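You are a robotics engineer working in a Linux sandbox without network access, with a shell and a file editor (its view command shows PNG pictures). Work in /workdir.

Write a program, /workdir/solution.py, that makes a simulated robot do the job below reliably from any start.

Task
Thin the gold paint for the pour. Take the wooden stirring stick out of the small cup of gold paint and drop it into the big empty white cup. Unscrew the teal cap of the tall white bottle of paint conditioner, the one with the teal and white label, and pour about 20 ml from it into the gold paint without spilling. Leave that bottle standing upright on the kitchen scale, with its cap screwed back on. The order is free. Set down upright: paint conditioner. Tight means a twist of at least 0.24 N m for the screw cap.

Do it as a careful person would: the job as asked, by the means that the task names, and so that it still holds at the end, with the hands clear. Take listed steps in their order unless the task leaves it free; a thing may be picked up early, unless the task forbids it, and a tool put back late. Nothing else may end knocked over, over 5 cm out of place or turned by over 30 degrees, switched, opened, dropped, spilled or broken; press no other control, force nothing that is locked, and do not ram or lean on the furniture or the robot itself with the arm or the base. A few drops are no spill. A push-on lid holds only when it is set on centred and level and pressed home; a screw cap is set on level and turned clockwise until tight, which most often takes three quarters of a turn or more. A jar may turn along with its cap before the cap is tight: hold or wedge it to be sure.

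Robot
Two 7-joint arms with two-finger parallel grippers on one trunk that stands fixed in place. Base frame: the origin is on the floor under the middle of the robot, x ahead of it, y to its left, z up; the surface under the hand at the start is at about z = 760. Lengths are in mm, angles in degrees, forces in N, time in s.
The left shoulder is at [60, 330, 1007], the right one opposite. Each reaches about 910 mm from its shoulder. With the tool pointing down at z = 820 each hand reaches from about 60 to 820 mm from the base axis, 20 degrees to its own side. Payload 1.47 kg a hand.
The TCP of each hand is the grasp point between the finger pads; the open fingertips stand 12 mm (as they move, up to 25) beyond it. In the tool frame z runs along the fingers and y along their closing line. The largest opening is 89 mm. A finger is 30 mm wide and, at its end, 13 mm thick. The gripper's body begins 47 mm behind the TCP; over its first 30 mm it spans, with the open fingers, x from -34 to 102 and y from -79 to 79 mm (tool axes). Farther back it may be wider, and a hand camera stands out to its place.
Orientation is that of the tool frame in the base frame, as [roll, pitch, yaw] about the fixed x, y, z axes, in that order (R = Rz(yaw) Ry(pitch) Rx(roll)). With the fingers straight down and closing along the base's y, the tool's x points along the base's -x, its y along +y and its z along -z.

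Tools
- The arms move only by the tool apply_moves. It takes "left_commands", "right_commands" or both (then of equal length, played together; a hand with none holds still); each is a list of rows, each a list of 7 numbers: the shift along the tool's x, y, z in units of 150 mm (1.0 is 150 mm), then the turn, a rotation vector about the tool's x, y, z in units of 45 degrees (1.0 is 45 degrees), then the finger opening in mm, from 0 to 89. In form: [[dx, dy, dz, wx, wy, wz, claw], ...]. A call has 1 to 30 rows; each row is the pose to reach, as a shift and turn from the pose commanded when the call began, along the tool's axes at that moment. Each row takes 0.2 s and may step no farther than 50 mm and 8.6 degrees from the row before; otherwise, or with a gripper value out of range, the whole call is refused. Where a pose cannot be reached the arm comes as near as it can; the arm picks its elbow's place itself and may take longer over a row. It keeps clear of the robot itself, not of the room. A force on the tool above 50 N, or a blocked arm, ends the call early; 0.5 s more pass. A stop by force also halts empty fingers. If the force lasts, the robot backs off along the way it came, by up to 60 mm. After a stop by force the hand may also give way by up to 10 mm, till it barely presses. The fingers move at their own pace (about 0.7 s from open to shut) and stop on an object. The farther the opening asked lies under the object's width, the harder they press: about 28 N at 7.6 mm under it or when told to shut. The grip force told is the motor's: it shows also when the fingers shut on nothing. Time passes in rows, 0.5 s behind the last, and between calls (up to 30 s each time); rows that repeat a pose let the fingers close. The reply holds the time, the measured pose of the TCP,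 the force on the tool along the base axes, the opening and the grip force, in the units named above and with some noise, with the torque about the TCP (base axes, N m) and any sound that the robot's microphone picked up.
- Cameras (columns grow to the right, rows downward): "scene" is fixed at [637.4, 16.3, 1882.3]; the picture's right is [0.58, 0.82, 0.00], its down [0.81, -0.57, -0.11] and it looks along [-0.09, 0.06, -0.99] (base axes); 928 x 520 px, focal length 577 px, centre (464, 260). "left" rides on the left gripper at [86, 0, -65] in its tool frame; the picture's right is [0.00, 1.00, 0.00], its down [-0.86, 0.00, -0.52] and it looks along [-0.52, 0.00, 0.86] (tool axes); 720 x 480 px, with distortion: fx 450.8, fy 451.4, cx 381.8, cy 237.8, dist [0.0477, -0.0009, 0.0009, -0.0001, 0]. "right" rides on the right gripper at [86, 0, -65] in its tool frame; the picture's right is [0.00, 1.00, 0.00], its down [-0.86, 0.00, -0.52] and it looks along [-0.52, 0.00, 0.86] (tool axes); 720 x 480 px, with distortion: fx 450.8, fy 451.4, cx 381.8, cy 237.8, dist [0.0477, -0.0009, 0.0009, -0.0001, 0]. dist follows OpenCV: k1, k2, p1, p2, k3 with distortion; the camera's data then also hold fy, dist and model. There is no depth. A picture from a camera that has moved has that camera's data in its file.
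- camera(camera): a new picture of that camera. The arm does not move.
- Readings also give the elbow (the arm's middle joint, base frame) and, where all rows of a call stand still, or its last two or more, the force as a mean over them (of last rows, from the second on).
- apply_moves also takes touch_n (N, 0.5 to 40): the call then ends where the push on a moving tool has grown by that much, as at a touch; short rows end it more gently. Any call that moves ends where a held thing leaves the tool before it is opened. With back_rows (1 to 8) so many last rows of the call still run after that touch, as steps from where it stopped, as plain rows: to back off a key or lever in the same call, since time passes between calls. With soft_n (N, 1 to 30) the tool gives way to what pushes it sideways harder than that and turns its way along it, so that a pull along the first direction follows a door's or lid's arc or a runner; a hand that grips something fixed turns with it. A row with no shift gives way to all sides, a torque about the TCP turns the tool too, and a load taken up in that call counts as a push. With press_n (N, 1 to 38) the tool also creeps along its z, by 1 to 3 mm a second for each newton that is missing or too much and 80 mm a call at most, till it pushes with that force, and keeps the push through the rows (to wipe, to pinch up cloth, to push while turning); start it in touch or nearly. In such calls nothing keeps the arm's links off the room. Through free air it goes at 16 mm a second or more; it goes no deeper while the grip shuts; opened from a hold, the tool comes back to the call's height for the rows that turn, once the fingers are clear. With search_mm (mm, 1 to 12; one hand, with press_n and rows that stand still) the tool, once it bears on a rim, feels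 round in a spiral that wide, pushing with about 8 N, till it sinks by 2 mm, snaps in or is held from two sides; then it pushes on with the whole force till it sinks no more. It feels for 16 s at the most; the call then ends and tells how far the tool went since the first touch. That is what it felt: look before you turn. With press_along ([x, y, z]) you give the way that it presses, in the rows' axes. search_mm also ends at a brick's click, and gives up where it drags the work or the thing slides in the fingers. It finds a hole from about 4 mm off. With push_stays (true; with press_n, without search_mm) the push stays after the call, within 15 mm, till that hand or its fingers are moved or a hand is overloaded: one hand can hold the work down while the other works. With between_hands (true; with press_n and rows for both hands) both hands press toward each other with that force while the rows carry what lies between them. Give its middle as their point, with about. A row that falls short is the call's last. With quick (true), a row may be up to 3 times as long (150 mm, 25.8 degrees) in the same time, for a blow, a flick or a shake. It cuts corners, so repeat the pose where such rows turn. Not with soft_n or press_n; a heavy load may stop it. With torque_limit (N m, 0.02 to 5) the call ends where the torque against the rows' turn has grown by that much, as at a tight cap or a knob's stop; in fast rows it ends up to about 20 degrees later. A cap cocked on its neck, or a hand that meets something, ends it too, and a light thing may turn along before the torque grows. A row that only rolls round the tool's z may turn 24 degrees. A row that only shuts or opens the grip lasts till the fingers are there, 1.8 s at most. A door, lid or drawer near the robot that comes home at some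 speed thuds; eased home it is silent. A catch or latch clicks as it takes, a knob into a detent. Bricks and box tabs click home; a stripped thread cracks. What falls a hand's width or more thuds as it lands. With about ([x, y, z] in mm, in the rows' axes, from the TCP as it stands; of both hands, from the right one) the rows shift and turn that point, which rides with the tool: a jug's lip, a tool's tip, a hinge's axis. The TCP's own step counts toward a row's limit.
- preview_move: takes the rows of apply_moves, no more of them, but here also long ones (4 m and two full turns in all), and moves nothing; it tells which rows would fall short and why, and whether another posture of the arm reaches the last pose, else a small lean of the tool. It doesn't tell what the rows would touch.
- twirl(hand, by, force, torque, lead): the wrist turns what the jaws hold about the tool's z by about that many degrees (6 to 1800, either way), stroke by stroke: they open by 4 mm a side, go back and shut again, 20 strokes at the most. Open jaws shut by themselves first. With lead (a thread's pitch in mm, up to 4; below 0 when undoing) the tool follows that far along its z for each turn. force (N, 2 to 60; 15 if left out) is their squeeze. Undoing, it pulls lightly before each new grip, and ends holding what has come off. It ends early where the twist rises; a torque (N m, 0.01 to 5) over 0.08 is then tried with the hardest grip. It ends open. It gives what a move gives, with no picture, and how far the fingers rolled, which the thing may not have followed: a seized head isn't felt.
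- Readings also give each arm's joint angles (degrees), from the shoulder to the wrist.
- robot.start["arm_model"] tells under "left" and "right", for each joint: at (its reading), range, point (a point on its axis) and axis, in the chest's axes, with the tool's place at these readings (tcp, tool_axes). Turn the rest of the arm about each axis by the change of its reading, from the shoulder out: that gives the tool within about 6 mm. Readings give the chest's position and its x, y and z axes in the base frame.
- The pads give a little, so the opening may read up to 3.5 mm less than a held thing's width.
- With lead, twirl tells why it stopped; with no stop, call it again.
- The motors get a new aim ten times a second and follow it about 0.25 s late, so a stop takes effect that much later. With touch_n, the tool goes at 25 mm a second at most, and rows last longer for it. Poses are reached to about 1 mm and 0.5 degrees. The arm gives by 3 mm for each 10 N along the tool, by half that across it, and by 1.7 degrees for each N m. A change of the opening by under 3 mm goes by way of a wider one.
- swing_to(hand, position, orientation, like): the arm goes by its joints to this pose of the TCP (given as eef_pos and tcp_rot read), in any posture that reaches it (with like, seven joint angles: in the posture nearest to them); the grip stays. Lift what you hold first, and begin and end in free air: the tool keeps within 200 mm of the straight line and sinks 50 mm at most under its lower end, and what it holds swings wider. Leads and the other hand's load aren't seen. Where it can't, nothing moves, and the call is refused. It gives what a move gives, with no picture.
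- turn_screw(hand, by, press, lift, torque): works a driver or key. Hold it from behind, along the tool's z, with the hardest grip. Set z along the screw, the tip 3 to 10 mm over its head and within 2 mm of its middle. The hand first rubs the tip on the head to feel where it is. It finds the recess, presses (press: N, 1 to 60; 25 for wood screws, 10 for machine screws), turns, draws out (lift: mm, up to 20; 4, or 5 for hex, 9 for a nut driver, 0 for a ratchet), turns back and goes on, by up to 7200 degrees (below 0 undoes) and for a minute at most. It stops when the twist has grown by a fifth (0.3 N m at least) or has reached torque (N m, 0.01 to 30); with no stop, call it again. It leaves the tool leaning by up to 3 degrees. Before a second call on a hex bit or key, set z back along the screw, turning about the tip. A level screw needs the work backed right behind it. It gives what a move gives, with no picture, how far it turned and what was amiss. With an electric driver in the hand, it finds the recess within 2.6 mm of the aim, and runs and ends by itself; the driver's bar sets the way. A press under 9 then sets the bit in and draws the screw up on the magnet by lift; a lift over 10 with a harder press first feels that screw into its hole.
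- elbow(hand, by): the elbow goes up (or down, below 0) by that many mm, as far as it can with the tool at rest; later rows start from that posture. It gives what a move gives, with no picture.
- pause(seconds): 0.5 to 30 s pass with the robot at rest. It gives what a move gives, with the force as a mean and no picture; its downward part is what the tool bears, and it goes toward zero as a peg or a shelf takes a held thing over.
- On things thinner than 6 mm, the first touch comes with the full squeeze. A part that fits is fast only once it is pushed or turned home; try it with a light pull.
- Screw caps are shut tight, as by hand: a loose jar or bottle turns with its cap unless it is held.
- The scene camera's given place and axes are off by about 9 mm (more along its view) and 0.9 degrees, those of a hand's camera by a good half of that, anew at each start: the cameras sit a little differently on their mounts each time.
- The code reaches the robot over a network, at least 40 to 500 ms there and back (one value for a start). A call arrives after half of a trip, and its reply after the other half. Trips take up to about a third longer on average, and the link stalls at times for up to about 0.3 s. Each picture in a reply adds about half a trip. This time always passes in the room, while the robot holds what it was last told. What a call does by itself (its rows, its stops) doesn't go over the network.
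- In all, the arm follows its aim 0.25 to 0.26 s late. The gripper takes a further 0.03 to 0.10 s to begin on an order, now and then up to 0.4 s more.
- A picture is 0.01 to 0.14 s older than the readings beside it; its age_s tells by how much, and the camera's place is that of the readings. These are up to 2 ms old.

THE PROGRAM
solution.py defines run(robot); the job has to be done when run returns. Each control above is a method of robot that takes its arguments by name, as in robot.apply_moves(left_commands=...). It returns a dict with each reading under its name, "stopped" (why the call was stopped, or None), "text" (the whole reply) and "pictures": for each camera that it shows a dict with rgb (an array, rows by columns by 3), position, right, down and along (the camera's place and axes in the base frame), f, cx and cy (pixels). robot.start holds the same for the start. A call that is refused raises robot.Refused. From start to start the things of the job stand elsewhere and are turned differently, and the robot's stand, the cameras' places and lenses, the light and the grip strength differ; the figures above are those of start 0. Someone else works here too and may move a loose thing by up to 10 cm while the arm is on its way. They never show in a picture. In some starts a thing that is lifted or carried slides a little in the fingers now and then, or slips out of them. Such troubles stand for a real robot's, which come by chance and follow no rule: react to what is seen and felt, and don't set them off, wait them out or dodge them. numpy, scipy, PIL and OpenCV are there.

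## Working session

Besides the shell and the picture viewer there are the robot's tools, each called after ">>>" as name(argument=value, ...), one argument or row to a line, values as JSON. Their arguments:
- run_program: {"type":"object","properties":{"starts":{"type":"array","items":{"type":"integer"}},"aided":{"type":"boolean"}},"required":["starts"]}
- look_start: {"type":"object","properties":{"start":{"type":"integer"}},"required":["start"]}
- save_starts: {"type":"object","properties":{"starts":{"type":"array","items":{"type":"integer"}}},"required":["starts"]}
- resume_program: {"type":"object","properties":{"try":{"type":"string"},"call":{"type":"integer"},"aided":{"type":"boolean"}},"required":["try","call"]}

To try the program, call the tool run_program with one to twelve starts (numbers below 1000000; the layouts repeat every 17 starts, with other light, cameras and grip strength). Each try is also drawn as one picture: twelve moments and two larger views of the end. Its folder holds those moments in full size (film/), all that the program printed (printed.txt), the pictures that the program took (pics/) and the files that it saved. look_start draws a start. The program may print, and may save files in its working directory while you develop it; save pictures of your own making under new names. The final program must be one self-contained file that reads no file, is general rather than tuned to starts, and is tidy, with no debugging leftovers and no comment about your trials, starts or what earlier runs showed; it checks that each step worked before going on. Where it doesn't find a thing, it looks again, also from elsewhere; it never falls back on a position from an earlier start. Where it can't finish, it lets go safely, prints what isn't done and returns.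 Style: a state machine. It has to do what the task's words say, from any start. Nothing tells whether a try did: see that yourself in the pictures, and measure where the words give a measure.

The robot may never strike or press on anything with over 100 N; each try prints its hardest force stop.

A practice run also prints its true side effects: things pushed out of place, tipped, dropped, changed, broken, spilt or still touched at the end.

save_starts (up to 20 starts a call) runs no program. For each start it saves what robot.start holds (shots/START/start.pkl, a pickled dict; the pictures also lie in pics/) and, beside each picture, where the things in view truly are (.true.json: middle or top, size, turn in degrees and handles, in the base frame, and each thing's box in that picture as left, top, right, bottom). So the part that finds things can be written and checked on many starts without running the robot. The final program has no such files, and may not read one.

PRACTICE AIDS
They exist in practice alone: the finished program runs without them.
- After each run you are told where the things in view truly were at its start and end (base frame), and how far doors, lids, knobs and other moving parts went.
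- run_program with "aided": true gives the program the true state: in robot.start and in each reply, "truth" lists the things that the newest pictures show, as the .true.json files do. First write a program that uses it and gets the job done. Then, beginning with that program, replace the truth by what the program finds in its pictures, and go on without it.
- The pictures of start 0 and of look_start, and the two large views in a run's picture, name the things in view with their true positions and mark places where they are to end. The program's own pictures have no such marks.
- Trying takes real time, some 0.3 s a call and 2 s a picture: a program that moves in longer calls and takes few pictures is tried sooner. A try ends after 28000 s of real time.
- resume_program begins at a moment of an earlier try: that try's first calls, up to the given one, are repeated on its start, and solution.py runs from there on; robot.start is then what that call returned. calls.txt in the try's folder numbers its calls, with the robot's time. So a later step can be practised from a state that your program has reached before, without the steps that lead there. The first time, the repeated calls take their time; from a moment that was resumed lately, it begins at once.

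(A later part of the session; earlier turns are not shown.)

>>> run_program(
  starts=[17,21,22,23,24,25,26,27,28,29,32,33],
)

```text
start 17: the program ran to its end; ended at 453 s after 220 calls; force stops 0; side effects: none; picture: runs/012_start17/film.png
truly, at the start (base frame, mm): gold stirring stick middle [860.0, 72.0, 852.0], turned -145.0 degrees; big cup middle [385.0, -171.0, 819.0], turned 158.0 degrees; paint conditioner bottle middle [485.0, 176.0, 869.0], turned 9.0 degrees; gold paint cup middle [874.0, 82.0, 829.0], turned -90.0 degrees; kitchen scale pan top [538.0, 20.0, 778.0], turned -90.0 degrees; screw cap middle [485.0, 176.0, 973.0], turned 9.0 degrees; kitchen scale tare button middle [434.0, -35.0, 779.0], slid to -0.0 (shut 0.0, open 2.0); kitchen scale middle [520.0, 20.0, 769.0], turned -90.0 degrees
truly, at the end (base frame, mm): gold stirring stick middle [386.0, -173.0, 821.0], turned -157.0 degrees; big cup middle [385.0, -171.0, 819.0], turned 158.0 degrees; paint conditioner bottle middle [539.0, 20.0, 887.0], turned 40.0 degrees; gold paint cup middle [874.0, 82.0, 829.0], turned -90.0 degrees; screw cap middle [539.0, 20.0, 991.0], turned 37.0 degrees; kitchen scale tare button middle [434.0, -35.0, 779.0], slid to -0.0 (shut 0.0, open 2.0); kitchen scale middle [520.0, 20.0, 769.0], turned -90.0 degrees; screw cap middle [833.0, -314.0, 893.0], turned -162.0 degrees; black paint cup middle [730.0, -375.0, 789.0], turned -90.0 degrees
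truly, parts that move: kitchen scale tare button slides from 0 (shut) to 2 (open) mm: -0 at the start, -0 to -0 on the way, -0 at the end; gold paint flip lid turns from 0 (shut) to 150 (open) degrees: -0 at the start, -0 to -0 on the way, -0 at the end; hair dryer switch slides from 0 (shut) to 20 (open) mm: -0 at the start, -0 to -0 on the way, -0 at the end
== calibrate 0.0
mount right [4.378, 5.034, 8.305, 0.269, -0.335, -0.238]
mount left [-5.141, 1.424, -1.79, -0.158, -0.175, 0.019]
== take_stick 40.3
gold [874.7  81.  858. ] level 831.75 stick (array([ 834.9,   53.5,  899.9, -144.5,   56.5,   49. ]), 0.5723829058949329)
== drop_stick 74.5
big cup [ 386. -172.  878.]
== take_bottle 100.0
bottle [485.4 177.4 760. ] [  2.7  13.4 145.5]
bottle [485.3 176.8 760. ] [-1.  -0.8 70.2]
== set_on_scale 137.9
set down [538.6  17.5 905.9] 84.8
== unscrew 158.2
cap [ 537.8   16.7 1000. ] 1002.1680888370367
hold [ 1.4 -2.1  1.3]
   >> 223.6 fingers rolled: -510.0
   >> 223.6 stopped: it has come off its thread and is still held
== put_cap_down 223.6
cap down [ 589.2 -139.9  784.6]
== weigh 243.2
grams 624
grams 624
poured 0.0
== carry_to_paint 256.3
hold [ 0.4 -0.6 -0.4]
spout [874.4  80.8 858. ] -23.0139475176822
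== pour 289.5
aim [874.4  80.8 858. ] [-97.6   1.6  -1.5] 0.98902047
dose t 298.6 tilt 79.00 is 79.10 V 0.4 q 0.22 w 0.00 [-97.6   1.6  -1.5] 0.98
dose t 300.6 tilt 79.70 is 79.60 V 0.4 q 0.23 w 0.00 [-97.6   1.6  -1.5] 0.98
dose t 302.7 tilt 80.40 is 80.40 V 0.0 q 0.23 w 0.00 [-97.6   1.6  -1.5] 0.98
dose t 304.6 tilt 81.10 is 80.90 V 0.0 q 0.24 w 0.00 [-97.6   1.6  -1.5] 0.98
dose t 306.6 tilt 81.80 is 81.90 V 0.0 q 0.23 w 0.00 [-97.6   1.6  -1.5] 0.98
dose t 308.5 tilt 82.50 is 82.50 V 0.0 q 0.24 w 0.00 [-97.6   1.6  -1.5] 0.96
dose t 310.6 tilt 83.20 is 83.30 V -1.9 q 0.17 w 1.12 [-97.6   1.6  -1.5] 0.82
dose t 312.6 tilt 83.75 is 83.40 V 1.2 q 0.24 w 0.00 [-97.6   1.6  -1.5] 0.86
dose t 314.6 tilt 84.00 is 84.30 V 4.7 q 0.24 w 2.75 [-97.6   1.6  -1.5] 0.76
dose t 316.7 tilt 84.10 is 84.30 V 12.8 q 0.25 w 2.27 [-97.6   1.6  -1.5] 0.79
dose t 318.7 tilt 84.20 is 83.90 V 15.4 q 0.26 w 2.23 [-97.6   1.6  -1.5] 0.78
== stand_up 318.7
after V 18.0
== set_on_scale 329.7
set down [540.   19.2 906.8] 84.9
== weigh 356.1
grams 604
grams 604
poured 20.0
== take_cap 361.2
cap [ 589.7 -142.9  778. ] 779.5880174589756
== screw_on 382.9
hold [ 0.1 -0.1 -0.8]
mouth [538.6  19.8 997. ] 0.84550893 held (array([1. , 1.3, 5.7, 4.1]), 1.8882965961744063) [ 0.1 -0.   7.9] [540.   19.2 906.8]
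touched True [ 0.  -0.1  0.4]
== tighten 405.9
   >> 433.8 fingers rolled: 321.0
   >> 433.8 stopped: the twist at the wrist rose to the torque asked for
cap [ 539.    19.1 1000. ] 1002.2220650164945
tight True 1002.2220650164945 1002.4056545052414
== clear_hands 441.0
Done, with 20 ml poured.

start 21: the program ran to its end; ended at 359 s after 228 calls; force stops 0; side effects: none; picture: runs/012_start21/film.png
truly, at the start (base frame, mm): gold stirring stick middle [810.0, 23.0, 852.0], turned -145.0 degrees; big cup middle [557.0, -330.0, 819.0], turned -179.0 degrees; paint conditioner bottle middle [375.0, 260.0, 869.0], turned -146.0 degrees; gold paint cup middle [824.0, 32.0, 829.0], turned -90.0 degrees; kitchen scale pan top [488.0, -30.0, 778.0], turned -90.0 degrees; screw cap middle [375.0, 260.0, 973.0], turned -146.0 degrees; kitchen scale middle [470.0, -30.0, 769.0], turned -90.0 degrees; kitchen scale tare button middle [384.0, -85.0, 779.0], slid to -0.0 (shut 0.0, open 2.0)
truly, at the end (base frame, mm): gold stirring stick middle [555.0, -335.0, 821.0], turned -101.0 degrees; big cup middle [557.0, -330.0, 819.0], turned -179.0 degrees; paint conditioner bottle middle [488.0, -29.0, 887.0], turned -130.0 degrees; gold paint cup middle [824.0, 32.0, 829.0], turned -90.0 degrees; screw cap middle [488.0, -29.0, 991.0], turned 50.0 degrees; kitchen scale tare button middle [384.0, -85.0, 779.0], slid to -0.0 (shut 0.0, open 2.0); kitchen scale middle [470.0, -30.0, 769.0], turned -90.0 degrees; screw cap middle [783.0, -364.0, 893.0], turned -162.0 degrees; black paint cup middle [680.0, -425.0, 789.0], turned -90.0 degrees
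truly, parts that move: kitchen scale tare button slides from 0 (shut) to 2 (open) mm: -0 at the start, -0 to -0 on the way, -0 at the end; gold paint flip lid turns from 0 (shut) to 150 (open) degrees: -0 at the start, -0 to -0 on the way, -0 at the end; hair dryer switch slides from 0 (shut) to 20 (open) mm: -0 at the start, -0 to -0 on the way, -0 at the end
1, 0.405, -0.754, -0.174]
mount left [-3.4, -1.303, 5.851, 0.084, -0.276, 0.41]
== take_stick 24.4
gold [823.5  31.9 858. ] level 831.625 stick (array([ 783.8,    4.4,  900.4, -144.8,   56.6,   48.4]), 0.46186114690726515)
== drop_stick 47.8
big cup [ 556. -332.  878.]
== take_bottle 71.9
bottle [376.8 257.7 760. ] [  0.4  11.3 142.4]
bottle [376.2 259.2 760. ] [-1.  -0.7 68.4]
== set_on_scale 100.6
set down [488.5 -30.7 905.3] 84.4
== unscrew 117.3
cap [ 486.6  -30.1 1000. ] 1000.9905452484037
hold [ 0.1 -0.2  0.7]
   >> 156.7 fingers rolled: -380.0
   >> 156.7 stopped: it has come off its thread and is still held
== put_cap_down 156.7
cap down [ 415.5 -191.3  784.7]
== weigh 174.6
grams 624
grams 624
poured 0.0
== carry_to_paint 184.8
hold [0.  0.  0.6]
spout [822.9  31.5 858. ] -33.376617439924615
== pour 210.0
aim [822.9  31.5 858. ] [-98.7   2.9  -1.5] 0.9828111
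dose t 217.0 tilt 79.00 is 79.00 V 0.6 q 0.24 w 0.00 [-98.7   2.9  -1.5] 0.98
dose t 218.0 tilt 79.70 is 79.60 V 0.6 q 0.24 w 0.00 [-98.7   2.9  -1.5] 0.97
dose t 219.1 tilt 80.40 is 80.40 V 0.6 q 0.24 w 0.00 [-98.7   2.9  -1.5] 0.97
dose t 220.1 tilt 81.10 is 81.20 V -1.7 q 0.16 w 0.00 [-98.7   2.9  -1.5] 0.97
dose t 221.1 tilt 81.80 is 81.60 V 1.0 q 0.24 w 0.00 [-98.7   2.9  -1.5] 0.97
dose t 222.2 tilt 82.50 is 82.60 V 1.0 q 0.24 w 0.00 [-98.7   2.9  -1.5] 0.94
dose t 223.2 tilt 83.20 is 83.30 V 0.6 q 0.25 w 0.09 [-98.7   2.9  -1.5] 0.86
dose t 224.3 tilt 83.90 is 83.90 V 2.1 q 0.26 w 2.86 [-98.7   2.9  -1.5] 0.81
dose t 225.3 tilt 84.30 is 84.10 V 4.1 q 0.24 w 2.94 [-98.7   2.9  -1.5] 0.77
dose t 226.4 tilt 84.40 is 84.70 V 8.1 q 0.25 w 5.08 [-98.7   2.9  -1.5] 0.78
dose t 227.4 tilt 84.30 is 84.20 V 13.0 q 0.27 w 4.02 [-98.7   2.9  -1.5] 0.76
== stand_up 227.4
after V 16.4
== set_on_scale 236.7
set down [489.  -30.8 905.6] 84.5
== weigh 258.7
grams 607
grams 607
poured 17.0
== take_cap 262.2
cap [ 413.9 -192.   778. ] 779.5192798174633
== screw_on 280.4
hold [ 0.1 -0.1  0.3]
mouth [486.9 -29.9 997. ] 0.97344077 held (array([ 0.4, -0.2,  6.8,  1.1]), 0.7891189946664781) [ 0.4 -0.   8. ] [489.  -30.9 905.7]
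touched True [-0.   0.3 10.1]
   >> 314.9 the right tool went since the first touch: [3.1, -2.8, 0.7]
felt in [ 3.1 -2.9  0.3]
== tighten 314.9
   >> 343.5 fingers rolled: 321.0
   >> 343.5 stopped: the twist at the wrist rose to the torque asked for
cap [ 486.9  -30.  1000. ] 1001.516092026459
tight True 1001.516092026459 1001.0163697779866
== clear_hands 350.1
Done, with 17 ml poured.

start 22: the program ran to its end; ended at 423 s after 228 calls; force stops 0; side effects: none; picture: runs/012_start22/film.png
truly, at the start (base frame, mm): gold stirring stick middle [760.0, 22.0, 852.0], turned -145.0 degrees; big cup middle [438.0, -271.0, 819.0], turned 146.0 degrees; paint conditioner bottle middle [339.0, 156.0, 869.0], turned -44.0 degrees; gold paint cup middle [774.0, 32.0, 829.0], turned -90.0 degrees; kitchen scale pan top [438.0, -30.0, 778.0], turned -90.0 degrees; screw cap middle [339.0, 156.0, 973.0], turned -44.0 degrees; kitchen scale tare button middle [334.0, -85.0, 779.0], slid to -0.0 (shut 0.0, open 2.0)
truly, at the end (base frame, mm): gold stirring stick middle [417.0, -277.0, 818.0], turned -172.0 degrees; big cup middle [438.0, -271.0, 819.0], turned 146.0 degrees; paint conditioner bottle middle [439.0, -29.0, 887.0], turned -21.0 degrees; gold paint cup middle [774.0, 32.0, 829.0], turned -90.0 degrees; screw cap middle [439.0, -29.0, 991.0], turned -19.0 degrees; kitchen scale tare button middle [334.0, -85.0, 779.0], slid to -0.0 (shut 0.0, open 2.0); kitchen scale middle [420.0, -30.0, 769.0], turned -90.0 degrees; screw cap middle [733.0, -364.0, 893.0], turned -162.0 degrees
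truly, parts that move: kitchen scale tare button slides from 0 (shut) to 2 (open) mm: -0 at the start, -0 to -0 on the way, -0 at the end; gold paint flip lid turns from 0 (shut) to 150 (open) degrees: -0 at the start, -0 to -0 on the way, -0 at the end; hair dryer switch slides from 0 (shut) to 20 (open) mm: -0 at the start, -0 to -0 on the way, -0 at the end
66.7
big cup [ 438. -272.  878.]
== take_bottle 92.1
bottle [339.5 159.2 760. ] [  0.5 -18.5 123.2]
bottle [339.3 158.6 760. ] [-0.3  0.6 70.9]
== set_on_scale 124.5
set down [437.4 -29.6 906.1] 84.1
== unscrew 139.9
cap [ 437.5  -30.2 1000. ] 1002.4440031656451
hold [ 1.  -2.1 -0.2]
   >> 197.9 fingers rolled: -510.0
   >> 197.9 stopped: it has come off its thread and is still held
== put_cap_down 197.9
cap down [ 307.2 -188.7  784.9]
== weigh 214.9
grams 624
grams 624
poured 0.0
== carry_to_paint 226.2
hold [ 0.6 -1.2 -0.2]
spout [774.3  32.3 858. ] -34.63070238002938
== pour 255.0
aim [774.3  32.3 858. ] [-97.3   3.4   0.1] 0.9896448
dose t 262.7 tilt 79.00 is 79.10 V -1.1 q 0.27 w 0.00 [-97.3   3.4   0.1] 0.98
dose t 264.1 tilt 79.70 is 79.50 V -1.1 q 0.27 w 0.00 [-97.3   3.4   0.1] 0.98
dose t 265.6 tilt 80.40 is 80.70 V -1.1 q 0.28 w 0.00 [-97.3   3.4   0.1] 0.98
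dose t 266.9 tilt 81.10 is 81.30 V -1.1 q 0.27 w 0.00 [-97.3   3.4   0.1] 0.98
dose t 268.2 tilt 81.80 is 81.60 V -1.1 q 0.27 w 0.00 [-97.3   3.4   0.1] 0.98
dose t 269.6 tilt 82.50 is 82.10 V -1.1 q 0.27 w 0.00 [-97.3   3.4   0.1] 0.93
dose t 270.9 tilt 83.20 is 83.60 V -1.9 q 0.16 w 2.02 [-97.3   3.4   0.1] 0.75
dose t 272.2 tilt 83.60 is 83.60 V 0.8 q 0.23 w 1.36 [-97.3   3.4   0.1] 0.84
dose t 273.6 tilt 83.85 is 83.60 V 1.9 q 0.23 w 0.15 [-97.3   3.4   0.1] 0.77
dose t 274.9 tilt 84.10 is 84.20 V 4.7 q 0.24 w 2.34 [-97.3   3.4   0.1] 0.78
dose t 276.3 tilt 84.20 is 84.20 V 8.3 q 0.25 w 0.79 [-97.3   3.4   0.1] 0.81
dose t 277.6 tilt 84.45 is 84.30 V 11.2 q 0.23 w 2.23 [-97.3   3.4   0.1] 0.8
dose t 278.9 tilt 84.55 is 84.90 V 13.7 q 0.26 w 3.70 [-97.3   3.4   0.1] 0.73
dose t 280.3 tilt 84.45 is 84.40 V 19.8 q 0.24 w 1.18 [-97.3   3.4   0.1] 0.77
== stand_up 280.3
after V 22.0
== set_on_scale 290.4
set down [439.6 -29.9 906.4] 84.0
== weigh 313.8
grams 601
grams 601
poured 23.0
== take_cap 317.7
cap [ 307.5 -189.   778. ] 780.947716522524
== screw_on 336.2
hold [ 0.1 -0.3 -0.4]
mouth [438.5 -29.2 997. ] 0.93185854 held (array([ 1.6, -0.1,  7.5,  1.2]), 0.7601306794656101) [0.6 0.  8.7] [438.9 -29.8 906.4]
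touched True [ 1.  -0.4 11.2]
   >> 369.8 the right tool went since the first touch: [2.9, 4.9, 0.7]
felt in [3.6 5.1 1.2]
== tighten 369.8
   >> 408.2 fingers rolled: 358.0
   >> 408.2 stopped: the twist at the wrist rose to the torque asked for
cap [ 438.3  -28.8 1000. ] 1002.5203293866435
tight True 1002.5203293866435 1002.3552093919486
== clear_hands 412.8
Done, with 23 ml poured.

start 23: the program ran to its end; ended at 339 s after 220 calls; force stops 0; side effects: none; picture: runs/012_start23/film.png
truly, at the start (base frame, mm): gold stirring stick middle [810.0, 23.0, 852.0], turned -145.0 degrees; big cup middle [566.0, -343.0, 819.0], turned 62.0 degrees; paint conditioner bottle middle [339.0, 163.0, 869.0], turned 123.0 degrees; gold paint cup middle [824.0, 32.0, 829.0], turned -90.0 degrees; kitchen scale pan top [488.0, -30.0, 778.0], turned -90.0 degrees; screw cap middle [339.0, 163.0, 973.0], turned 123.0 degrees; kitchen scale tare button middle [384.0, -85.0, 779.0], slid to -0.0 (shut 0.0, open 2.0); kitchen scale middle [470.0, -30.0, 769.0], turned -90.0 degrees
truly, at the end (base frame, mm): gold stirring stick middle [565.0, -341.0, 821.0], turned 178.0 degrees; big cup middle [566.0, -343.0, 819.0], turned 62.0 degrees; paint conditioner bottle middle [487.0, -30.0, 887.0], turned 157.0 degrees; gold paint cup middle [824.0, 32.0, 829.0], turned -90.0 degrees; screw cap middle [487.0, -30.0, 991.0], turned 156.0 degrees; kitchen scale tare button middle [384.0, -85.0, 779.0], slid to -0.0 (shut 0.0, open 2.0); kitchen scale middle [470.0, -30.0, 769.0], turned -90.0 degrees; screw cap middle [783.0, -364.0, 893.0], turned -162.0 degrees; black paint cup middle [680.0, -425.0, 789.0], turned -90.0 degrees
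truly, parts that move: kitchen scale tare button slides from 0 (shut) to 2 (open) mm: -0 at the start, -0 to -0 on the way, -0 at the end; gold paint flip lid turns from 0 (shut) to 150 (open) degrees: -0 at the start, -0 to -0 on the way, -0 at the end; hair dryer switch slides from 0 (shut) to 20 (open) mm: -0 at the start, -0 to -0 on the way, -0 at the end
[ 486.4  -26.2 1000. ] 1002.4651434792773
hold [ 0.1 -0.2  0.4]
   >> 161.5 fingers rolled: -510.0
   >> 161.5 stopped: it has come off its thread and is still held
== put_cap_down 161.5
cap down [ 439.2 -187.8  784.7]
== weigh 176.9
grams 624
grams 624
poured 0.0
== carry_to_paint 186.8
hold [ 0.1 -0.1  0.4]
spout [823.4  32.6 858. ] -33.2847463934226
== pour 211.2
aim [823.4  32.6 858. ] [-98.6   4.6  -0.8] 0.98376846
dose t 217.5 tilt 79.00 is 78.90 V 0.8 q 0.20 w 0.00 [-98.6   4.6  -0.8] 0.97
dose t 218.4 tilt 79.70 is 79.60 V 0.8 q 0.20 w 0.00 [-98.6   4.6  -0.8] 0.97
dose t 219.6 tilt 80.40 is 80.70 V 0.8 q 0.20 w 0.00 [-98.6   4.6  -0.8] 0.97
dose t 220.6 tilt 81.10 is 80.80 V 0.4 q 0.20 w 0.00 [-98.6   4.6  -0.8] 0.97
dose t 221.6 tilt 81.80 is 81.90 V 0.8 q 0.20 w 0.00 [-98.6   4.6  -0.8] 0.97
dose t 222.6 tilt 82.50 is 82.60 V 0.4 q 0.20 w 0.00 [-98.6   4.6  -0.8] 0.95
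dose t 224.3 tilt 83.20 is 83.20 V -1.9 q 0.17 w 0.16 [-98.6   4.6  -0.8] 0.86
dose t 225.2 tilt 83.90 is 83.90 V -2.3 q 0.19 w 1.20 [-98.6   4.6  -0.8] 0.86
dose t 226.2 tilt 84.45 is 84.40 V 0.8 q 0.24 w 2.74 [-98.6   4.6  -0.8] 0.84
dose t 227.3 tilt 84.55 is 84.80 V 4.7 q 0.22 w 1.96 [-98.6   4.6  -0.8] 0.76
dose t 228.3 tilt 84.65 is 84.60 V 7.9 q 0.24 w 1.88 [-98.6   4.6  -0.8] 0.83
dose t 229.3 tilt 84.75 is 84.60 V 10.3 q 0.24 w 2.64 [-98.6   4.6  -0.8] 0.77
dose t 230.2 tilt 84.85 is 84.80 V 12.8 q 0.27 w 2.03 [-98.6   4.6  -0.8] 0.81
dose t 231.2 tilt 84.95 is 84.90 V 14.1 q 0.26 w 2.25 [-98.6   4.6  -0.8] 0.8
dose t 232.3 tilt 85.05 is 85.10 V 19.3 q 0.26 w 3.80 [-98.6   4.6  -0.8] 0.73
== stand_up 232.3
after V 21.9
== set_on_scale 240.8
set down [488.  -30.5 905.5] 84.6
== weigh 262.1
grams 601
grams 601
poured 23.0
== take_cap 265.4
cap [ 436.7 -187.3  778. ] 780.3039111991994
== screw_on 279.5
hold [ 0.  -0.   0.4]
mouth [486.9 -29.2 997. ] 0.95419395 held (array([ 0.8, -0.7,  5.2,  1.4]), 0.9244789075719437) [-0.1  0.   7. ] [487.4 -29.5 905.6]
touched True [ 0.3  0.6 11.1]
   >> 296.7 the right tool went since the first touch: [0.1, -1.9, -10.7]
   >> 296.7 stopped in row 4 (right hand): it sank and bears again, or is held from two sides; the commanded pose is now the measured one
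felt in [ 0.4 -1.1  0.1]
== tighten 296.7
   >> 324.1 fingers rolled: 322.0
   >> 324.1 stopped: the twist at the wrist rose to the torque asked for
cap [ 486.8  -29.8 1000. ] 1002.3654938151714
tight True 1002.3654938151714 1002.508191802355
== clear_hands 330.2
Done, with 23 ml poured.

start 24: the program ran to its end; ended at 323 s after 215 calls; force stops 0; side effects: none; picture: runs/012_start24/film.png
truly, at the start (base frame, mm): gold stirring stick middle [860.0, 22.0, 852.0], turned -145.0 degrees; big cup middle [602.0, -368.0, 819.0], turned 20.0 degrees; paint conditioner bottle middle [541.0, 209.0, 869.0], turned 178.0 degrees; gold paint cup middle [874.0, 32.0, 829.0], turned -90.0 degrees; kitchen scale pan top [538.0, -30.0, 778.0], turned -90.0 degrees; screw cap middle [541.0, 209.0, 973.0], turned 178.0 degrees; kitchen scale tare button middle [434.0, -85.0, 779.0], slid to -0.0 (shut 0.0, open 2.0); kitchen scale middle [520.0, -30.0, 769.0], turned -90.0 degrees
truly, at the end (base frame, mm): gold stirring stick middle [602.0, -366.0, 821.0], turned -139.0 degrees; big cup middle [602.0, -368.0, 819.0], turned 20.0 degrees; paint conditioner bottle middle [537.0, -29.0, 887.0], turned -161.0 degrees; gold paint cup middle [874.0, 32.0, 829.0], turned -90.0 degrees; screw cap middle [537.0, -29.0, 991.0], turned 21.0 degrees; kitchen scale tare button middle [434.0, -85.0, 779.0], slid to -0.0 (shut 0.0, open 2.0); kitchen scale middle [520.0, -30.0, 769.0], turned -90.0 degrees; screw cap middle [833.0, -364.0, 893.0], turned -162.0 degrees; black paint cup middle [730.0, -425.0, 789.0], turned -90.0 degrees
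truly, parts that move: kitchen scale tare button slides from 0 (shut) to 2 (open) mm: -0 at the start, -0 to -0 on the way, -0 at the end; gold paint flip lid turns from 0 (shut) to 150 (open) degrees: -0 at the start, -0 to -0 on the way, -0 at the end; hair dryer switch slides from 0 (shut) to 20 (open) mm: -0 at the start, -0 to -0 on the way, -0 at the end
-8.252, -4.816, -0.309, 0.318, -0.269]
mount left [5.623, 5.542, -3.851, 0.531, -0.311, 0.155]
== take_stick 23.4
gold [874.3  32.7 858. ] level 831.625 stick (array([ 834.4,    4.9,  900.6, -144.3,   56.6,   49.2]), 0.42863902522395314)
== drop_stick 47.0
big cup [ 602. -368.  878.]
== take_bottle 70.0
bottle [541.3 210.  760. ] [ -0.1  -1.6 121.4]
bottle [541.3 210.2 760. ] [ 0.   0.5 70.1]
== set_on_scale 95.7
set down [537.1 -30.1 906.3] 84.0
== unscrew 109.4
cap [ 537.3  -30.1 1000. ] 1002.5328442307095
hold [ 1.  -1.7 -0.5]
   >> 146.7 fingers rolled: -370.0
   >> 146.7 stopped: it has come off its thread and is still held
== put_cap_down 146.7
cap down [ 527.1 -190.8  784.8]
== weigh 163.1
grams 624
grams 624
poured 0.0
== carry_to_paint 172.9
hold [ 0.4 -0.6 -0.5]
spout [873.8  32.4 858. ] -24.09528837257074
== pour 196.0
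aim [873.8  32.4 858. ] [-97.4   3.8  -1.7] 0.98995465
dose t 202.1 tilt 79.00 is 78.90 V -1.0 q 0.26 w 0.00 [-97.4   3.8  -1.7] 0.98
dose t 203.0 tilt 79.70 is 79.80 V -1.0 q 0.26 w 0.00 [-97.4   3.8  -1.7] 0.98
dose t 203.9 tilt 80.40 is 80.40 V -1.0 q 0.26 w 0.00 [-97.4   3.8  -1.7] 0.98
dose t 204.8 tilt 81.10 is 81.00 V -1.0 q 0.26 w 0.00 [-97.4   3.8  -1.7] 0.98
dose t 205.9 tilt 81.80 is 82.00 V -1.0 q 0.26 w 0.00 [-97.4   3.8  -1.7] 0.98
dose t 206.8 tilt 82.50 is 82.20 V -1.0 q 0.26 w 0.00 [-97.4   3.8  -1.7] 0.93
dose t 207.7 tilt 83.20 is 83.30 V -1.0 q 0.26 w 0.00 [-97.4   3.8  -1.7] 0.87
dose t 208.6 tilt 83.90 is 84.00 V -0.2 q 0.16 w 0.00 [-97.4   3.8  -1.7] 0.86
dose t 209.6 tilt 84.60 is 84.70 V 1.3 q 0.21 w 4.28 [-97.4   3.8  -1.7] 0.78
dose t 211.3 tilt 84.80 is 84.70 V 8.5 q 0.25 w 2.38 [-97.4   3.8  -1.7] 0.79
dose t 212.2 tilt 84.90 is 84.80 V 11.0 q 0.22 w 2.65 [-97.4   3.8  -1.7] 0.75
dose t 213.1 tilt 85.00 is 85.40 V 13.9 q 0.25 w 3.82 [-97.4   3.8  -1.7] 0.77
== stand_up 213.1
after V 17.7
== set_on_scale 221.5
set down [537.6 -30.  906.5] 83.5
== weigh 243.4
grams 604
grams 604
poured 20.0
== take_cap 246.6
cap [ 526.6 -190.5  778. ] 780.1344094861875
== screw_on 260.6
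hold [ 0.  -0.  -0.4]
mouth [536.8 -29.2 997. ] 0.9565344 held (array([1. , 0.1, 5.5, 0. ]), 0.7134017907314847) [ 0.3 -0.   6.9] [537.7 -30.  906.4]
touched True [0.4 0.1 0.3]
== tighten 273.1
   >> 310.0 fingers rolled: 358.0
   >> 310.0 stopped: the twist at the wrist rose to the torque asked for
cap [ 536.9  -29.2 1000. ] 1002.6225003634373
tight True 1002.6225003634373 1002.4843754300264
== clear_hands 314.4
Done, with 20 ml poured.

start 25: the program ran to its end; ended at 350 s after 227 calls; force stops 0; side effects: none; picture: runs/012_start25/film.png
truly, at the start (base frame, mm): gold stirring stick middle [810.0, 73.0, 852.0], turned -145.0 degrees; big cup middle [503.0, -326.0, 819.0], turned -7.0 degrees; paint conditioner bottle middle [367.0, 233.0, 869.0], turned -69.0 degrees; gold paint cup middle [824.0, 82.0, 829.0], turned -90.0 degrees; kitchen scale pan top [488.0, 20.0, 778.0], turned -90.0 degrees; screw cap middle [367.0, 233.0, 973.0], turned -69.0 degrees; kitchen scale tare button middle [384.0, -35.0, 779.0], slid to -0.0 (shut 0.0, open 2.0); kitchen scale middle [470.0, 20.0, 769.0], turned -90.0 degrees
truly, at the end (base frame, mm): gold stirring stick middle [503.0, -328.0, 821.0], turned -2.0 degrees; big cup middle [503.0, -326.0, 819.0], turned -7.0 degrees; paint conditioner bottle middle [486.0, 22.0, 887.0], turned -44.0 degrees; gold paint cup middle [824.0, 82.0, 829.0], turned -90.0 degrees; screw cap middle [486.0, 22.0, 991.0], turned -42.0 degrees; kitchen scale tare button middle [384.0, -35.0, 779.0], slid to -0.0 (shut 0.0, open 2.0); kitchen scale middle [470.0, 20.0, 769.0], turned -90.0 degrees; screw cap middle [783.0, -314.0, 893.0], turned -162.0 degrees; black paint cup middle [680.0,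 -375.0, 789.0], turned -90.0 degrees
truly, parts that move: kitchen scale tare button slides from 0 (shut) to 2 (open) mm: -0 at the start, -0 to -0 on the way, -0 at the end; gold paint flip lid turns from 0 (shut) to 150 (open) degrees: -0 at the start, -0 to -0 on the way, -0 at the end; hair dryer switch slides from 0 (shut) to 20 (open) mm: -0 at the start, -0 to -0 on the way, -0 at the end
560309695862065)
== drop_stick 47.9
big cup [ 502. -328.  878.]
== take_bottle 64.5
bottle [367.2 233.2 760. ] [ -0.1   2.8 134.1]
bottle [367. 233. 760.] [ 1.  -1.3 71.6]
== set_on_scale 93.5
set down [488.2  18.1 905.9] 82.9
== unscrew 108.8
cap [ 487.    18.7 1000. ] 1002.7936701699252
hold [0.  0.  0.1]
   >> 163.8 fingers rolled: -510.0
   >> 163.8 stopped: it has come off its thread and is still held
== put_cap_down 163.8
cap down [ 417.  -139.4  784.8]
== weigh 179.0
grams 624
grams 624
poured 0.0
== carry_to_paint 188.8
hold [0.  0.  0.1]
spout [823.9  80.9 858. ] -30.0677497050946
== pour 213.2
aim [823.9  80.9 858. ] [-99.9   3.3  -1.7] 0.9845168
dose t 219.5 tilt 79.00 is 79.20 V 0.2 q 0.20 w 0.00 [-99.9   3.3  -1.7] 0.98
dose t 220.4 tilt 79.70 is 79.80 V 0.2 q 0.20 w 0.00 [-99.9   3.3  -1.7] 0.97
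dose t 221.3 tilt 80.40 is 80.40 V 0.2 q 0.21 w 0.00 [-99.9   3.3  -1.7] 0.98
dose t 222.2 tilt 81.10 is 80.90 V 0.6 q 0.20 w 0.00 [-99.9   3.3  -1.7] 0.97
dose t 223.2 tilt 81.80 is 82.00 V 0.6 q 0.20 w 0.00 [-99.9   3.3  -1.7] 0.97
dose t 224.1 tilt 82.50 is 82.20 V 0.2 q 0.21 w 0.00 [-99.9   3.3  -1.7] 0.93
dose t 225.1 tilt 83.20 is 83.40 V -2.1 q 0.19 w 0.16 [-99.9   3.3  -1.7] 0.87
dose t 226.1 tilt 83.90 is 84.10 V -1.7 q 0.16 w 2.20 [-99.9   3.3  -1.7] 0.81
dose t 227.0 tilt 84.30 is 84.00 V 1.3 q 0.22 w 2.38 [-99.9   3.3  -1.7] 0.83
dose t 227.9 tilt 84.40 is 84.60 V 2.9 q 0.22 w 3.54 [-99.9   3.3  -1.7] 0.74
dose t 228.8 tilt 84.30 is 84.10 V 6.5 q 0.24 w 1.31 [-99.9   3.3  -1.7] 0.79
dose t 229.7 tilt 84.55 is 84.60 V 8.9 q 0.25 w 2.43 [-99.9   3.3  -1.7] 0.77
dose t 230.7 tilt 84.65 is 84.60 V 11.0 q 0.22 w 3.20 [-99.9   3.3  -1.7] 0.78
dose t 231.6 tilt 84.55 is 84.90 V 13.1 q 0.26 w 2.16 [-99.9   3.3  -1.7] 0.8
dose t 232.7 tilt 84.65 is 84.40 V 15.6 q 0.24 w 0.67 [-99.9   3.3  -1.7] 0.8
== stand_up 232.7
after V 17.8
== set_on_scale 241.8
set down [487.6  20.2 905.7] 82.5
== weigh 263.8
grams 604
grams 604
poured 20.0
== take_cap 267.1
cap [ 415.9 -140.9  778. ] 780.6941805243201
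== screw_on 283.2
hold [ 0.1 -0.1  0.3]
mouth [486.2  20.9 997. ] 0.87603474 held (array([ 1.3,  0.9,  4.7, -0.1]), 0.9387182137129297) [0.2 0.  6.8] [487.7  20.3 905.7]
touched True [-0.2  0.9  0.4]
== tighten 298.0
   >> 336.2 fingers rolled: 358.0
   >> 336.2 stopped: the twist at the wrist rose to the torque asked for
cap [ 486.3   20.8 1000. ] 1002.5449368741004
tight True 1002.5449368741004 1002.8874598333691
== clear_hands 340.7
Done, with 20 ml poured.

start 26: the program ran to its end; ended at 357 s after 224 calls; force stops 0; side effects: none; picture: runs/012_start26/film.png
truly, at the start (base frame, mm): gold stirring stick middle [810.0, 73.0, 852.0], turned -145.0 degrees; big cup middle [428.0, -185.0, 819.0], turned 82.0 degrees; paint conditioner bottle middle [403.0, 320.0, 869.0], turned -78.0 degrees; gold paint cup middle [824.0, 82.0, 829.0], turned -90.0 degrees; kitchen scale pan top [488.0, 20.0, 778.0], turned -90.0 degrees; screw cap middle [403.0, 320.0, 973.0], turned -78.0 degrees; kitchen scale tare button middle [384.0, -35.0, 779.0], slid to -0.0 (shut 0.0, open 2.0); kitchen scale middle [470.0, 20.0, 769.0], turned -90.0 degrees
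truly, at the end (base frame, mm): gold stirring stick middle [445.0, -177.0, 818.0], turned 25.0 degrees; big cup middle [428.0, -185.0, 819.0], turned 82.0 degrees; paint conditioner bottle middle [489.0, 22.0, 887.0], turned -73.0 degrees; gold paint cup middle [824.0, 83.0, 829.0], turned -88.0 degrees; screw cap middle [489.0, 22.0, 991.0], turned -65.0 degrees; kitchen scale tare button middle [384.0, -35.0, 779.0], slid to -0.0 (shut 0.0, open 2.0); kitchen scale middle [470.0, 20.0, 769.0], turned -90.0 degrees; screw cap middle [783.0, -314.0, 893.0], turned -162.0 degrees; black paint cup middle [680.0, -375.0, 789.0], turned -90.0 degrees
truly, parts that move: kitchen scale tare button slides from 0 (shut) to 2 (open) mm: -0 at the start, -0 to -0 on the way, -0 at the end; gold paint flip lid turns from 0 (shut) to 150 (open) degrees: -0 at the start, -0 to -0 on the way, -0 at the end; hair dryer switch slides from 0 (shut) to 20 (open) mm: -0 at the start, -0 to -0 on the way, -0 at the end
(array([ 784.8,   54.8,  901.2, -144.6,   56.1,   46.7]), 0.5338844238400505)
== drop_stick 55.8
big cup [ 428. -186.  878.]
== take_bottle 74.7
bottle [404.6 317.2 760. ] [ -0.3  20.4 146.6]
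bottle [404.6 318.9 760. ] [-0.6  0.6 69.4]
== set_on_scale 103.1
set down [490.2  21.5 906.8] 83.4
== unscrew 120.6
cap [ 488.8   23.6 1000. ] 1002.494494444272
hold [ 0.   0.  -1.1]
   >> 171.9 fingers rolled: -510.0
   >> 171.9 stopped: it has come off its thread and is still held
== put_cap_down 171.9
cap down [ 598.  -139.1  784.7]
== weigh 187.7
grams 624
grams 624
poured 0.0
== carry_to_paint 197.7
hold [ 0.   0.  -1.2]
spout [824.8  82.8 858. ] -29.907568031110713
== pour 222.7
aim [824.8  82.8 858. ] [-96.    3.1  -1.5] 0.98417616
dose t 229.1 tilt 79.00 is 79.30 V -1.1 q 0.26 w 0.00 [-96.    3.1  -1.5] 0.98
dose t 230.6 tilt 79.70 is 79.50 V -1.1 q 0.27 w 0.00 [-96.    3.1  -1.5] 0.97
dose t 231.8 tilt 80.40 is 80.40 V -1.1 q 0.27 w 0.00 [-96.    3.1  -1.5] 0.97
dose t 232.8 tilt 81.10 is 81.00 V -1.1 q 0.27 w 0.00 [-96.    3.1  -1.5] 0.98
dose t 234.0 tilt 81.80 is 81.90 V -1.1 q 0.27 w 0.00 [-96.    3.1  -1.5] 0.97
dose t 235.7 tilt 82.50 is 82.60 V -1.9 q 0.23 w 0.00 [-96.    3.1  -1.5] 0.94
dose t 236.7 tilt 83.20 is 82.90 V -3.0 q 0.15 w 0.03 [-96.    3.1  -1.5] 0.88
dose t 237.7 tilt 83.90 is 84.10 V -2.7 q 0.17 w 2.02 [-96.    3.1  -1.5] 0.81
dose t 238.7 tilt 84.30 is 84.20 V 1.5 q 0.25 w 2.15 [-96.    3.1  -1.5] 0.78
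dose t 239.8 tilt 84.40 is 84.60 V 4.7 q 0.24 w 3.35 [-96.    3.1  -1.5] 0.76
dose t 240.8 tilt 84.30 is 84.30 V 8.3 q 0.26 w 0.10 [-96.    3.1  -1.5] 0.75
dose t 241.8 tilt 84.55 is 84.30 V 10.3 q 0.25 w 2.33 [-96.    3.1  -1.5] 0.77
dose t 242.8 tilt 84.65 is 84.80 V 13.3 q 0.24 w 2.66 [-96.    3.1  -1.5] 0.77
dose t 243.9 tilt 84.75 is 84.80 V 15.4 q 0.24 w 3.58 [-96.    3.1  -1.5] 0.77
== stand_up 243.9
after V 19.3
== set_on_scale 252.4
set down [489.4  20.1 907.2] 82.7
== weigh 275.9
grams 603
grams 603
poured 21.0
== take_cap 279.3
cap [ 598.2 -138.6  778. ] 779.875981011596
== screw_on 298.5
hold [ 0.1 -0.1 -1.2]
mouth [488.5  21.6 997. ] 0.9590169 held (array([ 0.1,  0.5,  6.7, -0. ]), 0.506904755094218) [-0.4  0.   8.1] [489.6  20.2 907.2]
touched True [0.4 0.3 0.1]
== tighten 313.5
   >> 341.0 fingers rolled: 321.0
   >> 341.0 stopped: the twist at the wrist rose to the torque asked for
cap [ 488.9   21.9 1000. ] 1002.2105499522227
tight True 1002.2105499522227 1002.4019827850547
== clear_hands 347.1
Done, with 21 ml poured.

start 27: the program ran to its end; ended at 438 s after 231 calls; force stops 0; side effects: none; picture: runs/012_start27/film.png
truly, at the start (base frame, mm): gold stirring stick middle [810.0, 22.0, 852.0], turned -145.0 degrees; big cup middle [470.0, -286.0, 819.0], turned -24.0 degrees; paint conditioner bottle middle [417.0, 395.0, 869.0], turned 119.0 degrees; gold paint cup middle [824.0, 32.0, 829.0], turned -90.0 degrees; kitchen scale pan top [488.0, -30.0, 778.0], turned -90.0 degrees; screw cap middle [417.0, 395.0, 973.0], turned 119.0 degrees; kitchen scale tare button middle [384.0, -85.0, 779.0], slid to -0.0 (shut 0.0, open 2.0); kitchen scale middle [470.0, -30.0, 769.0], turned -90.0 degrees
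truly, at the end (base frame, mm): gold stirring stick middle [489.0, -285.0, 818.0], turned 10.0 degrees; big cup middle [470.0, -286.0, 819.0], turned -23.0 degrees; paint conditioner bottle middle [490.0, -30.0, 887.0], turned 116.0 degrees; gold paint cup middle [824.0, 32.0, 829.0], turned -90.0 degrees; screw cap middle [490.0, -30.0, 991.0], turned 116.0 degrees; kitchen scale tare button middle [384.0, -85.0, 779.0], slid to -0.0 (shut 0.0, open 2.0); kitchen scale middle [470.0, -30.0, 769.0], turned -90.0 degrees; screw cap middle [783.0, -364.0, 893.0], turned -162.0 degrees; black paint cup middle [680.0, -425.0, 789.0], turned -90.0 degrees
truly, parts that move: kitchen scale tare button slides from 0 (shut) to 2 (open) mm: -0 at the start, -0 to -0 on the way, -0 at the end; gold paint flip lid turns from 0 (shut) to 150 (open) degrees: -0 at the start, -0 to -0 on the way, -0 at the end; hair dryer switch slides from 0 (shut) to 20 (open) mm: -0 at the start, -0 to -0 on the way, -0 at the end
,    4.2,  899. , -144.5,   56. ,   46.9]), 0.9883442850560962)
== drop_stick 62.5
big cup [ 468. -288.  878.]
== take_bottle 89.1
bottle [418.6 394.3 760. ] [  0.4 -16.6 154.7]
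bottle [416.2 397.  760. ] [ 0.1  0.5 68.9]
== set_on_scale 121.2
set down [487.7 -29.8 905.6] 85.5
== unscrew 143.0
cap [ 489.3  -35.7 1000. ] 1001.7369324252988
hold [ 3.5 -6.6  0.5]
   >> 200.1 fingers rolled: -510.0
   >> 200.1 stopped: it has come off its thread and is still held
== put_cap_down 200.1
cap down [ 377.9 -429.4  784.8]
== weigh 218.3
grams 624
grams 624
poured 0.0
== carry_to_paint 230.8
hold [ 0.4 -0.8  0.1]
spout [823.   31.1 858. ] -33.403071265053164
== pour 261.2
aim [823.   31.1 858. ] [-98.7   2.2  -1.2] 0.9810793
dose t 268.7 tilt 79.00 is 79.30 V 0.4 q 0.22 w 0.00 [-98.7   2.2  -1.2] 0.97
dose t 270.2 tilt 79.70 is 79.30 V 0.0 q 0.22 w 0.00 [-98.7   2.2  -1.2] 0.97
dose t 272.0 tilt 80.40 is 80.70 V -2.7 q 0.15 w 0.00 [-98.7   2.2  -1.2] 0.96
dose t 273.5 tilt 81.10 is 80.90 V 0.4 q 0.22 w 0.00 [-98.7   2.2  -1.2] 0.97
dose t 275.2 tilt 81.80 is 81.90 V 0.4 q 0.22 w 0.00 [-98.7   2.2  -1.2] 0.97
dose t 276.7 tilt 82.50 is 82.50 V 0.4 q 0.22 w 0.00 [-98.7   2.2  -1.2] 0.91
dose t 278.2 tilt 83.20 is 83.30 V -3.0 q 0.16 w 0.00 [-98.7   2.2  -1.2] 0.84
dose t 279.8 tilt 83.90 is 83.70 V -1.2 q 0.20 w 1.47 [-98.7   2.2  -1.2] 0.88
dose t 281.3 tilt 84.45 is 84.60 V 1.6 q 0.21 w 3.66 [-98.7   2.2  -1.2] 0.77
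dose t 282.9 tilt 84.35 is 84.50 V 5.9 q 0.23 w 0.97 [-98.7   2.2  -1.2] 0.69
dose t 284.4 tilt 84.60 is 84.40 V 9.6 q 0.25 w 1.39 [-98.7   2.2  -1.2] 0.74
dose t 285.9 tilt 84.85 is 85.00 V 12.5 q 0.25 w 3.17 [-98.7   2.2  -1.2] 0.73
dose t 287.5 tilt 84.75 is 84.90 V 18.5 q 0.25 w 2.57 [-98.7   2.2  -1.2] 0.69
== stand_up 287.5
after V 20.7
== set_on_scale 298.4
set down [489.8 -30.4 906.1] 85.3
== weigh 323.1
grams 600
grams 600
poured 24.0
== take_cap 327.5
cap [ 375.8 -427.3  778. ] 779.0469878712381
== screw_on 348.0
hold [ 0.  -0.1 -0.3]
mouth [488.6 -30.5 997. ] 0.9699415 held (array([0.2, 0. , 5.4, 0.7]), 0.7821409547896674) [ 0.1 -0.   7. ] [489.8 -30.3 906.3]
touched True [ 0.3 -0.1 10.9]
   >> 384.9 the right tool went since the first touch: [2.1, -1.2, 0.1]
felt in [ 2.6 -0.9 -0. ]
== tighten 384.9
   >> 422.1 fingers rolled: 358.0
   >> 422.1 stopped: the twist at the wrist rose to the torque asked for
cap [ 488.6  -30.4 1000. ] 1001.3572909071927
tight True 1001.3572909071927 1001.5864244086208
== clear_hands 426.8
Done, with 24 ml poured.

start 28: the program ran to its end; ended at 417 s after 218 calls; force stops 0; side effects: none; picture: runs/012_start28/film.png
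truly, at the start (base frame, mm): gold stirring stick middle [860.0, -28.0, 852.0], turned -145.0 degrees; big cup middle [628.0, -464.0, 819.0], turned -109.0 degrees; paint conditioner bottle middle [415.0, 273.0, 869.0], turned 79.0 degrees; gold paint cup middle [874.0, -18.0, 829.0], turned -90.0 degrees; kitchen scale pan top [538.0, -80.0, 778.0], turned -90.0 degrees; screw cap middle [415.0, 273.0, 973.0], turned 79.0 degrees; kitchen scale tare button middle [434.0, -135.0, 779.0], slid to -0.0 (shut 0.0, open 2.0)
truly, at the end (base frame, mm): gold stirring stick middle [645.0, -468.0, 817.0], turned -8.0 degrees; big cup middle [628.0, -464.0, 819.0], turned -109.0 degrees; paint conditioner bottle middle [538.0, -79.0, 887.0], turned 93.0 degrees; gold paint cup middle [874.0, -18.0, 829.0], turned -90.0 degrees; screw cap middle [538.0, -79.0, 991.0], turned -87.0 degrees; kitchen scale tare button middle [434.0, -135.0, 779.0], slid to -0.0 (shut 0.0, open 2.0); kitchen scale middle [520.0, -80.0, 769.0], turned -90.0 degrees; screw cap middle [833.0, -414.0, 893.0], turned -162.0 degrees; black paint cup middle [730.0, -475.0, 789.0], turned -90.0 degrees
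truly, parts that move: kitchen scale tare button slides from 0 (shut) to 2 (open) mm: -0 at the start, -0 to -0 on the way, -0 at the end; gold paint flip lid turns from 0 (shut) to 150 (open) degrees: -0 at the start, -0 to -0 on the way, -0 at the end; hair dryer switch slides from 0 (shut) to 20 (open) mm: -0 at the start, -0 to -0 on the way, -0 at the end
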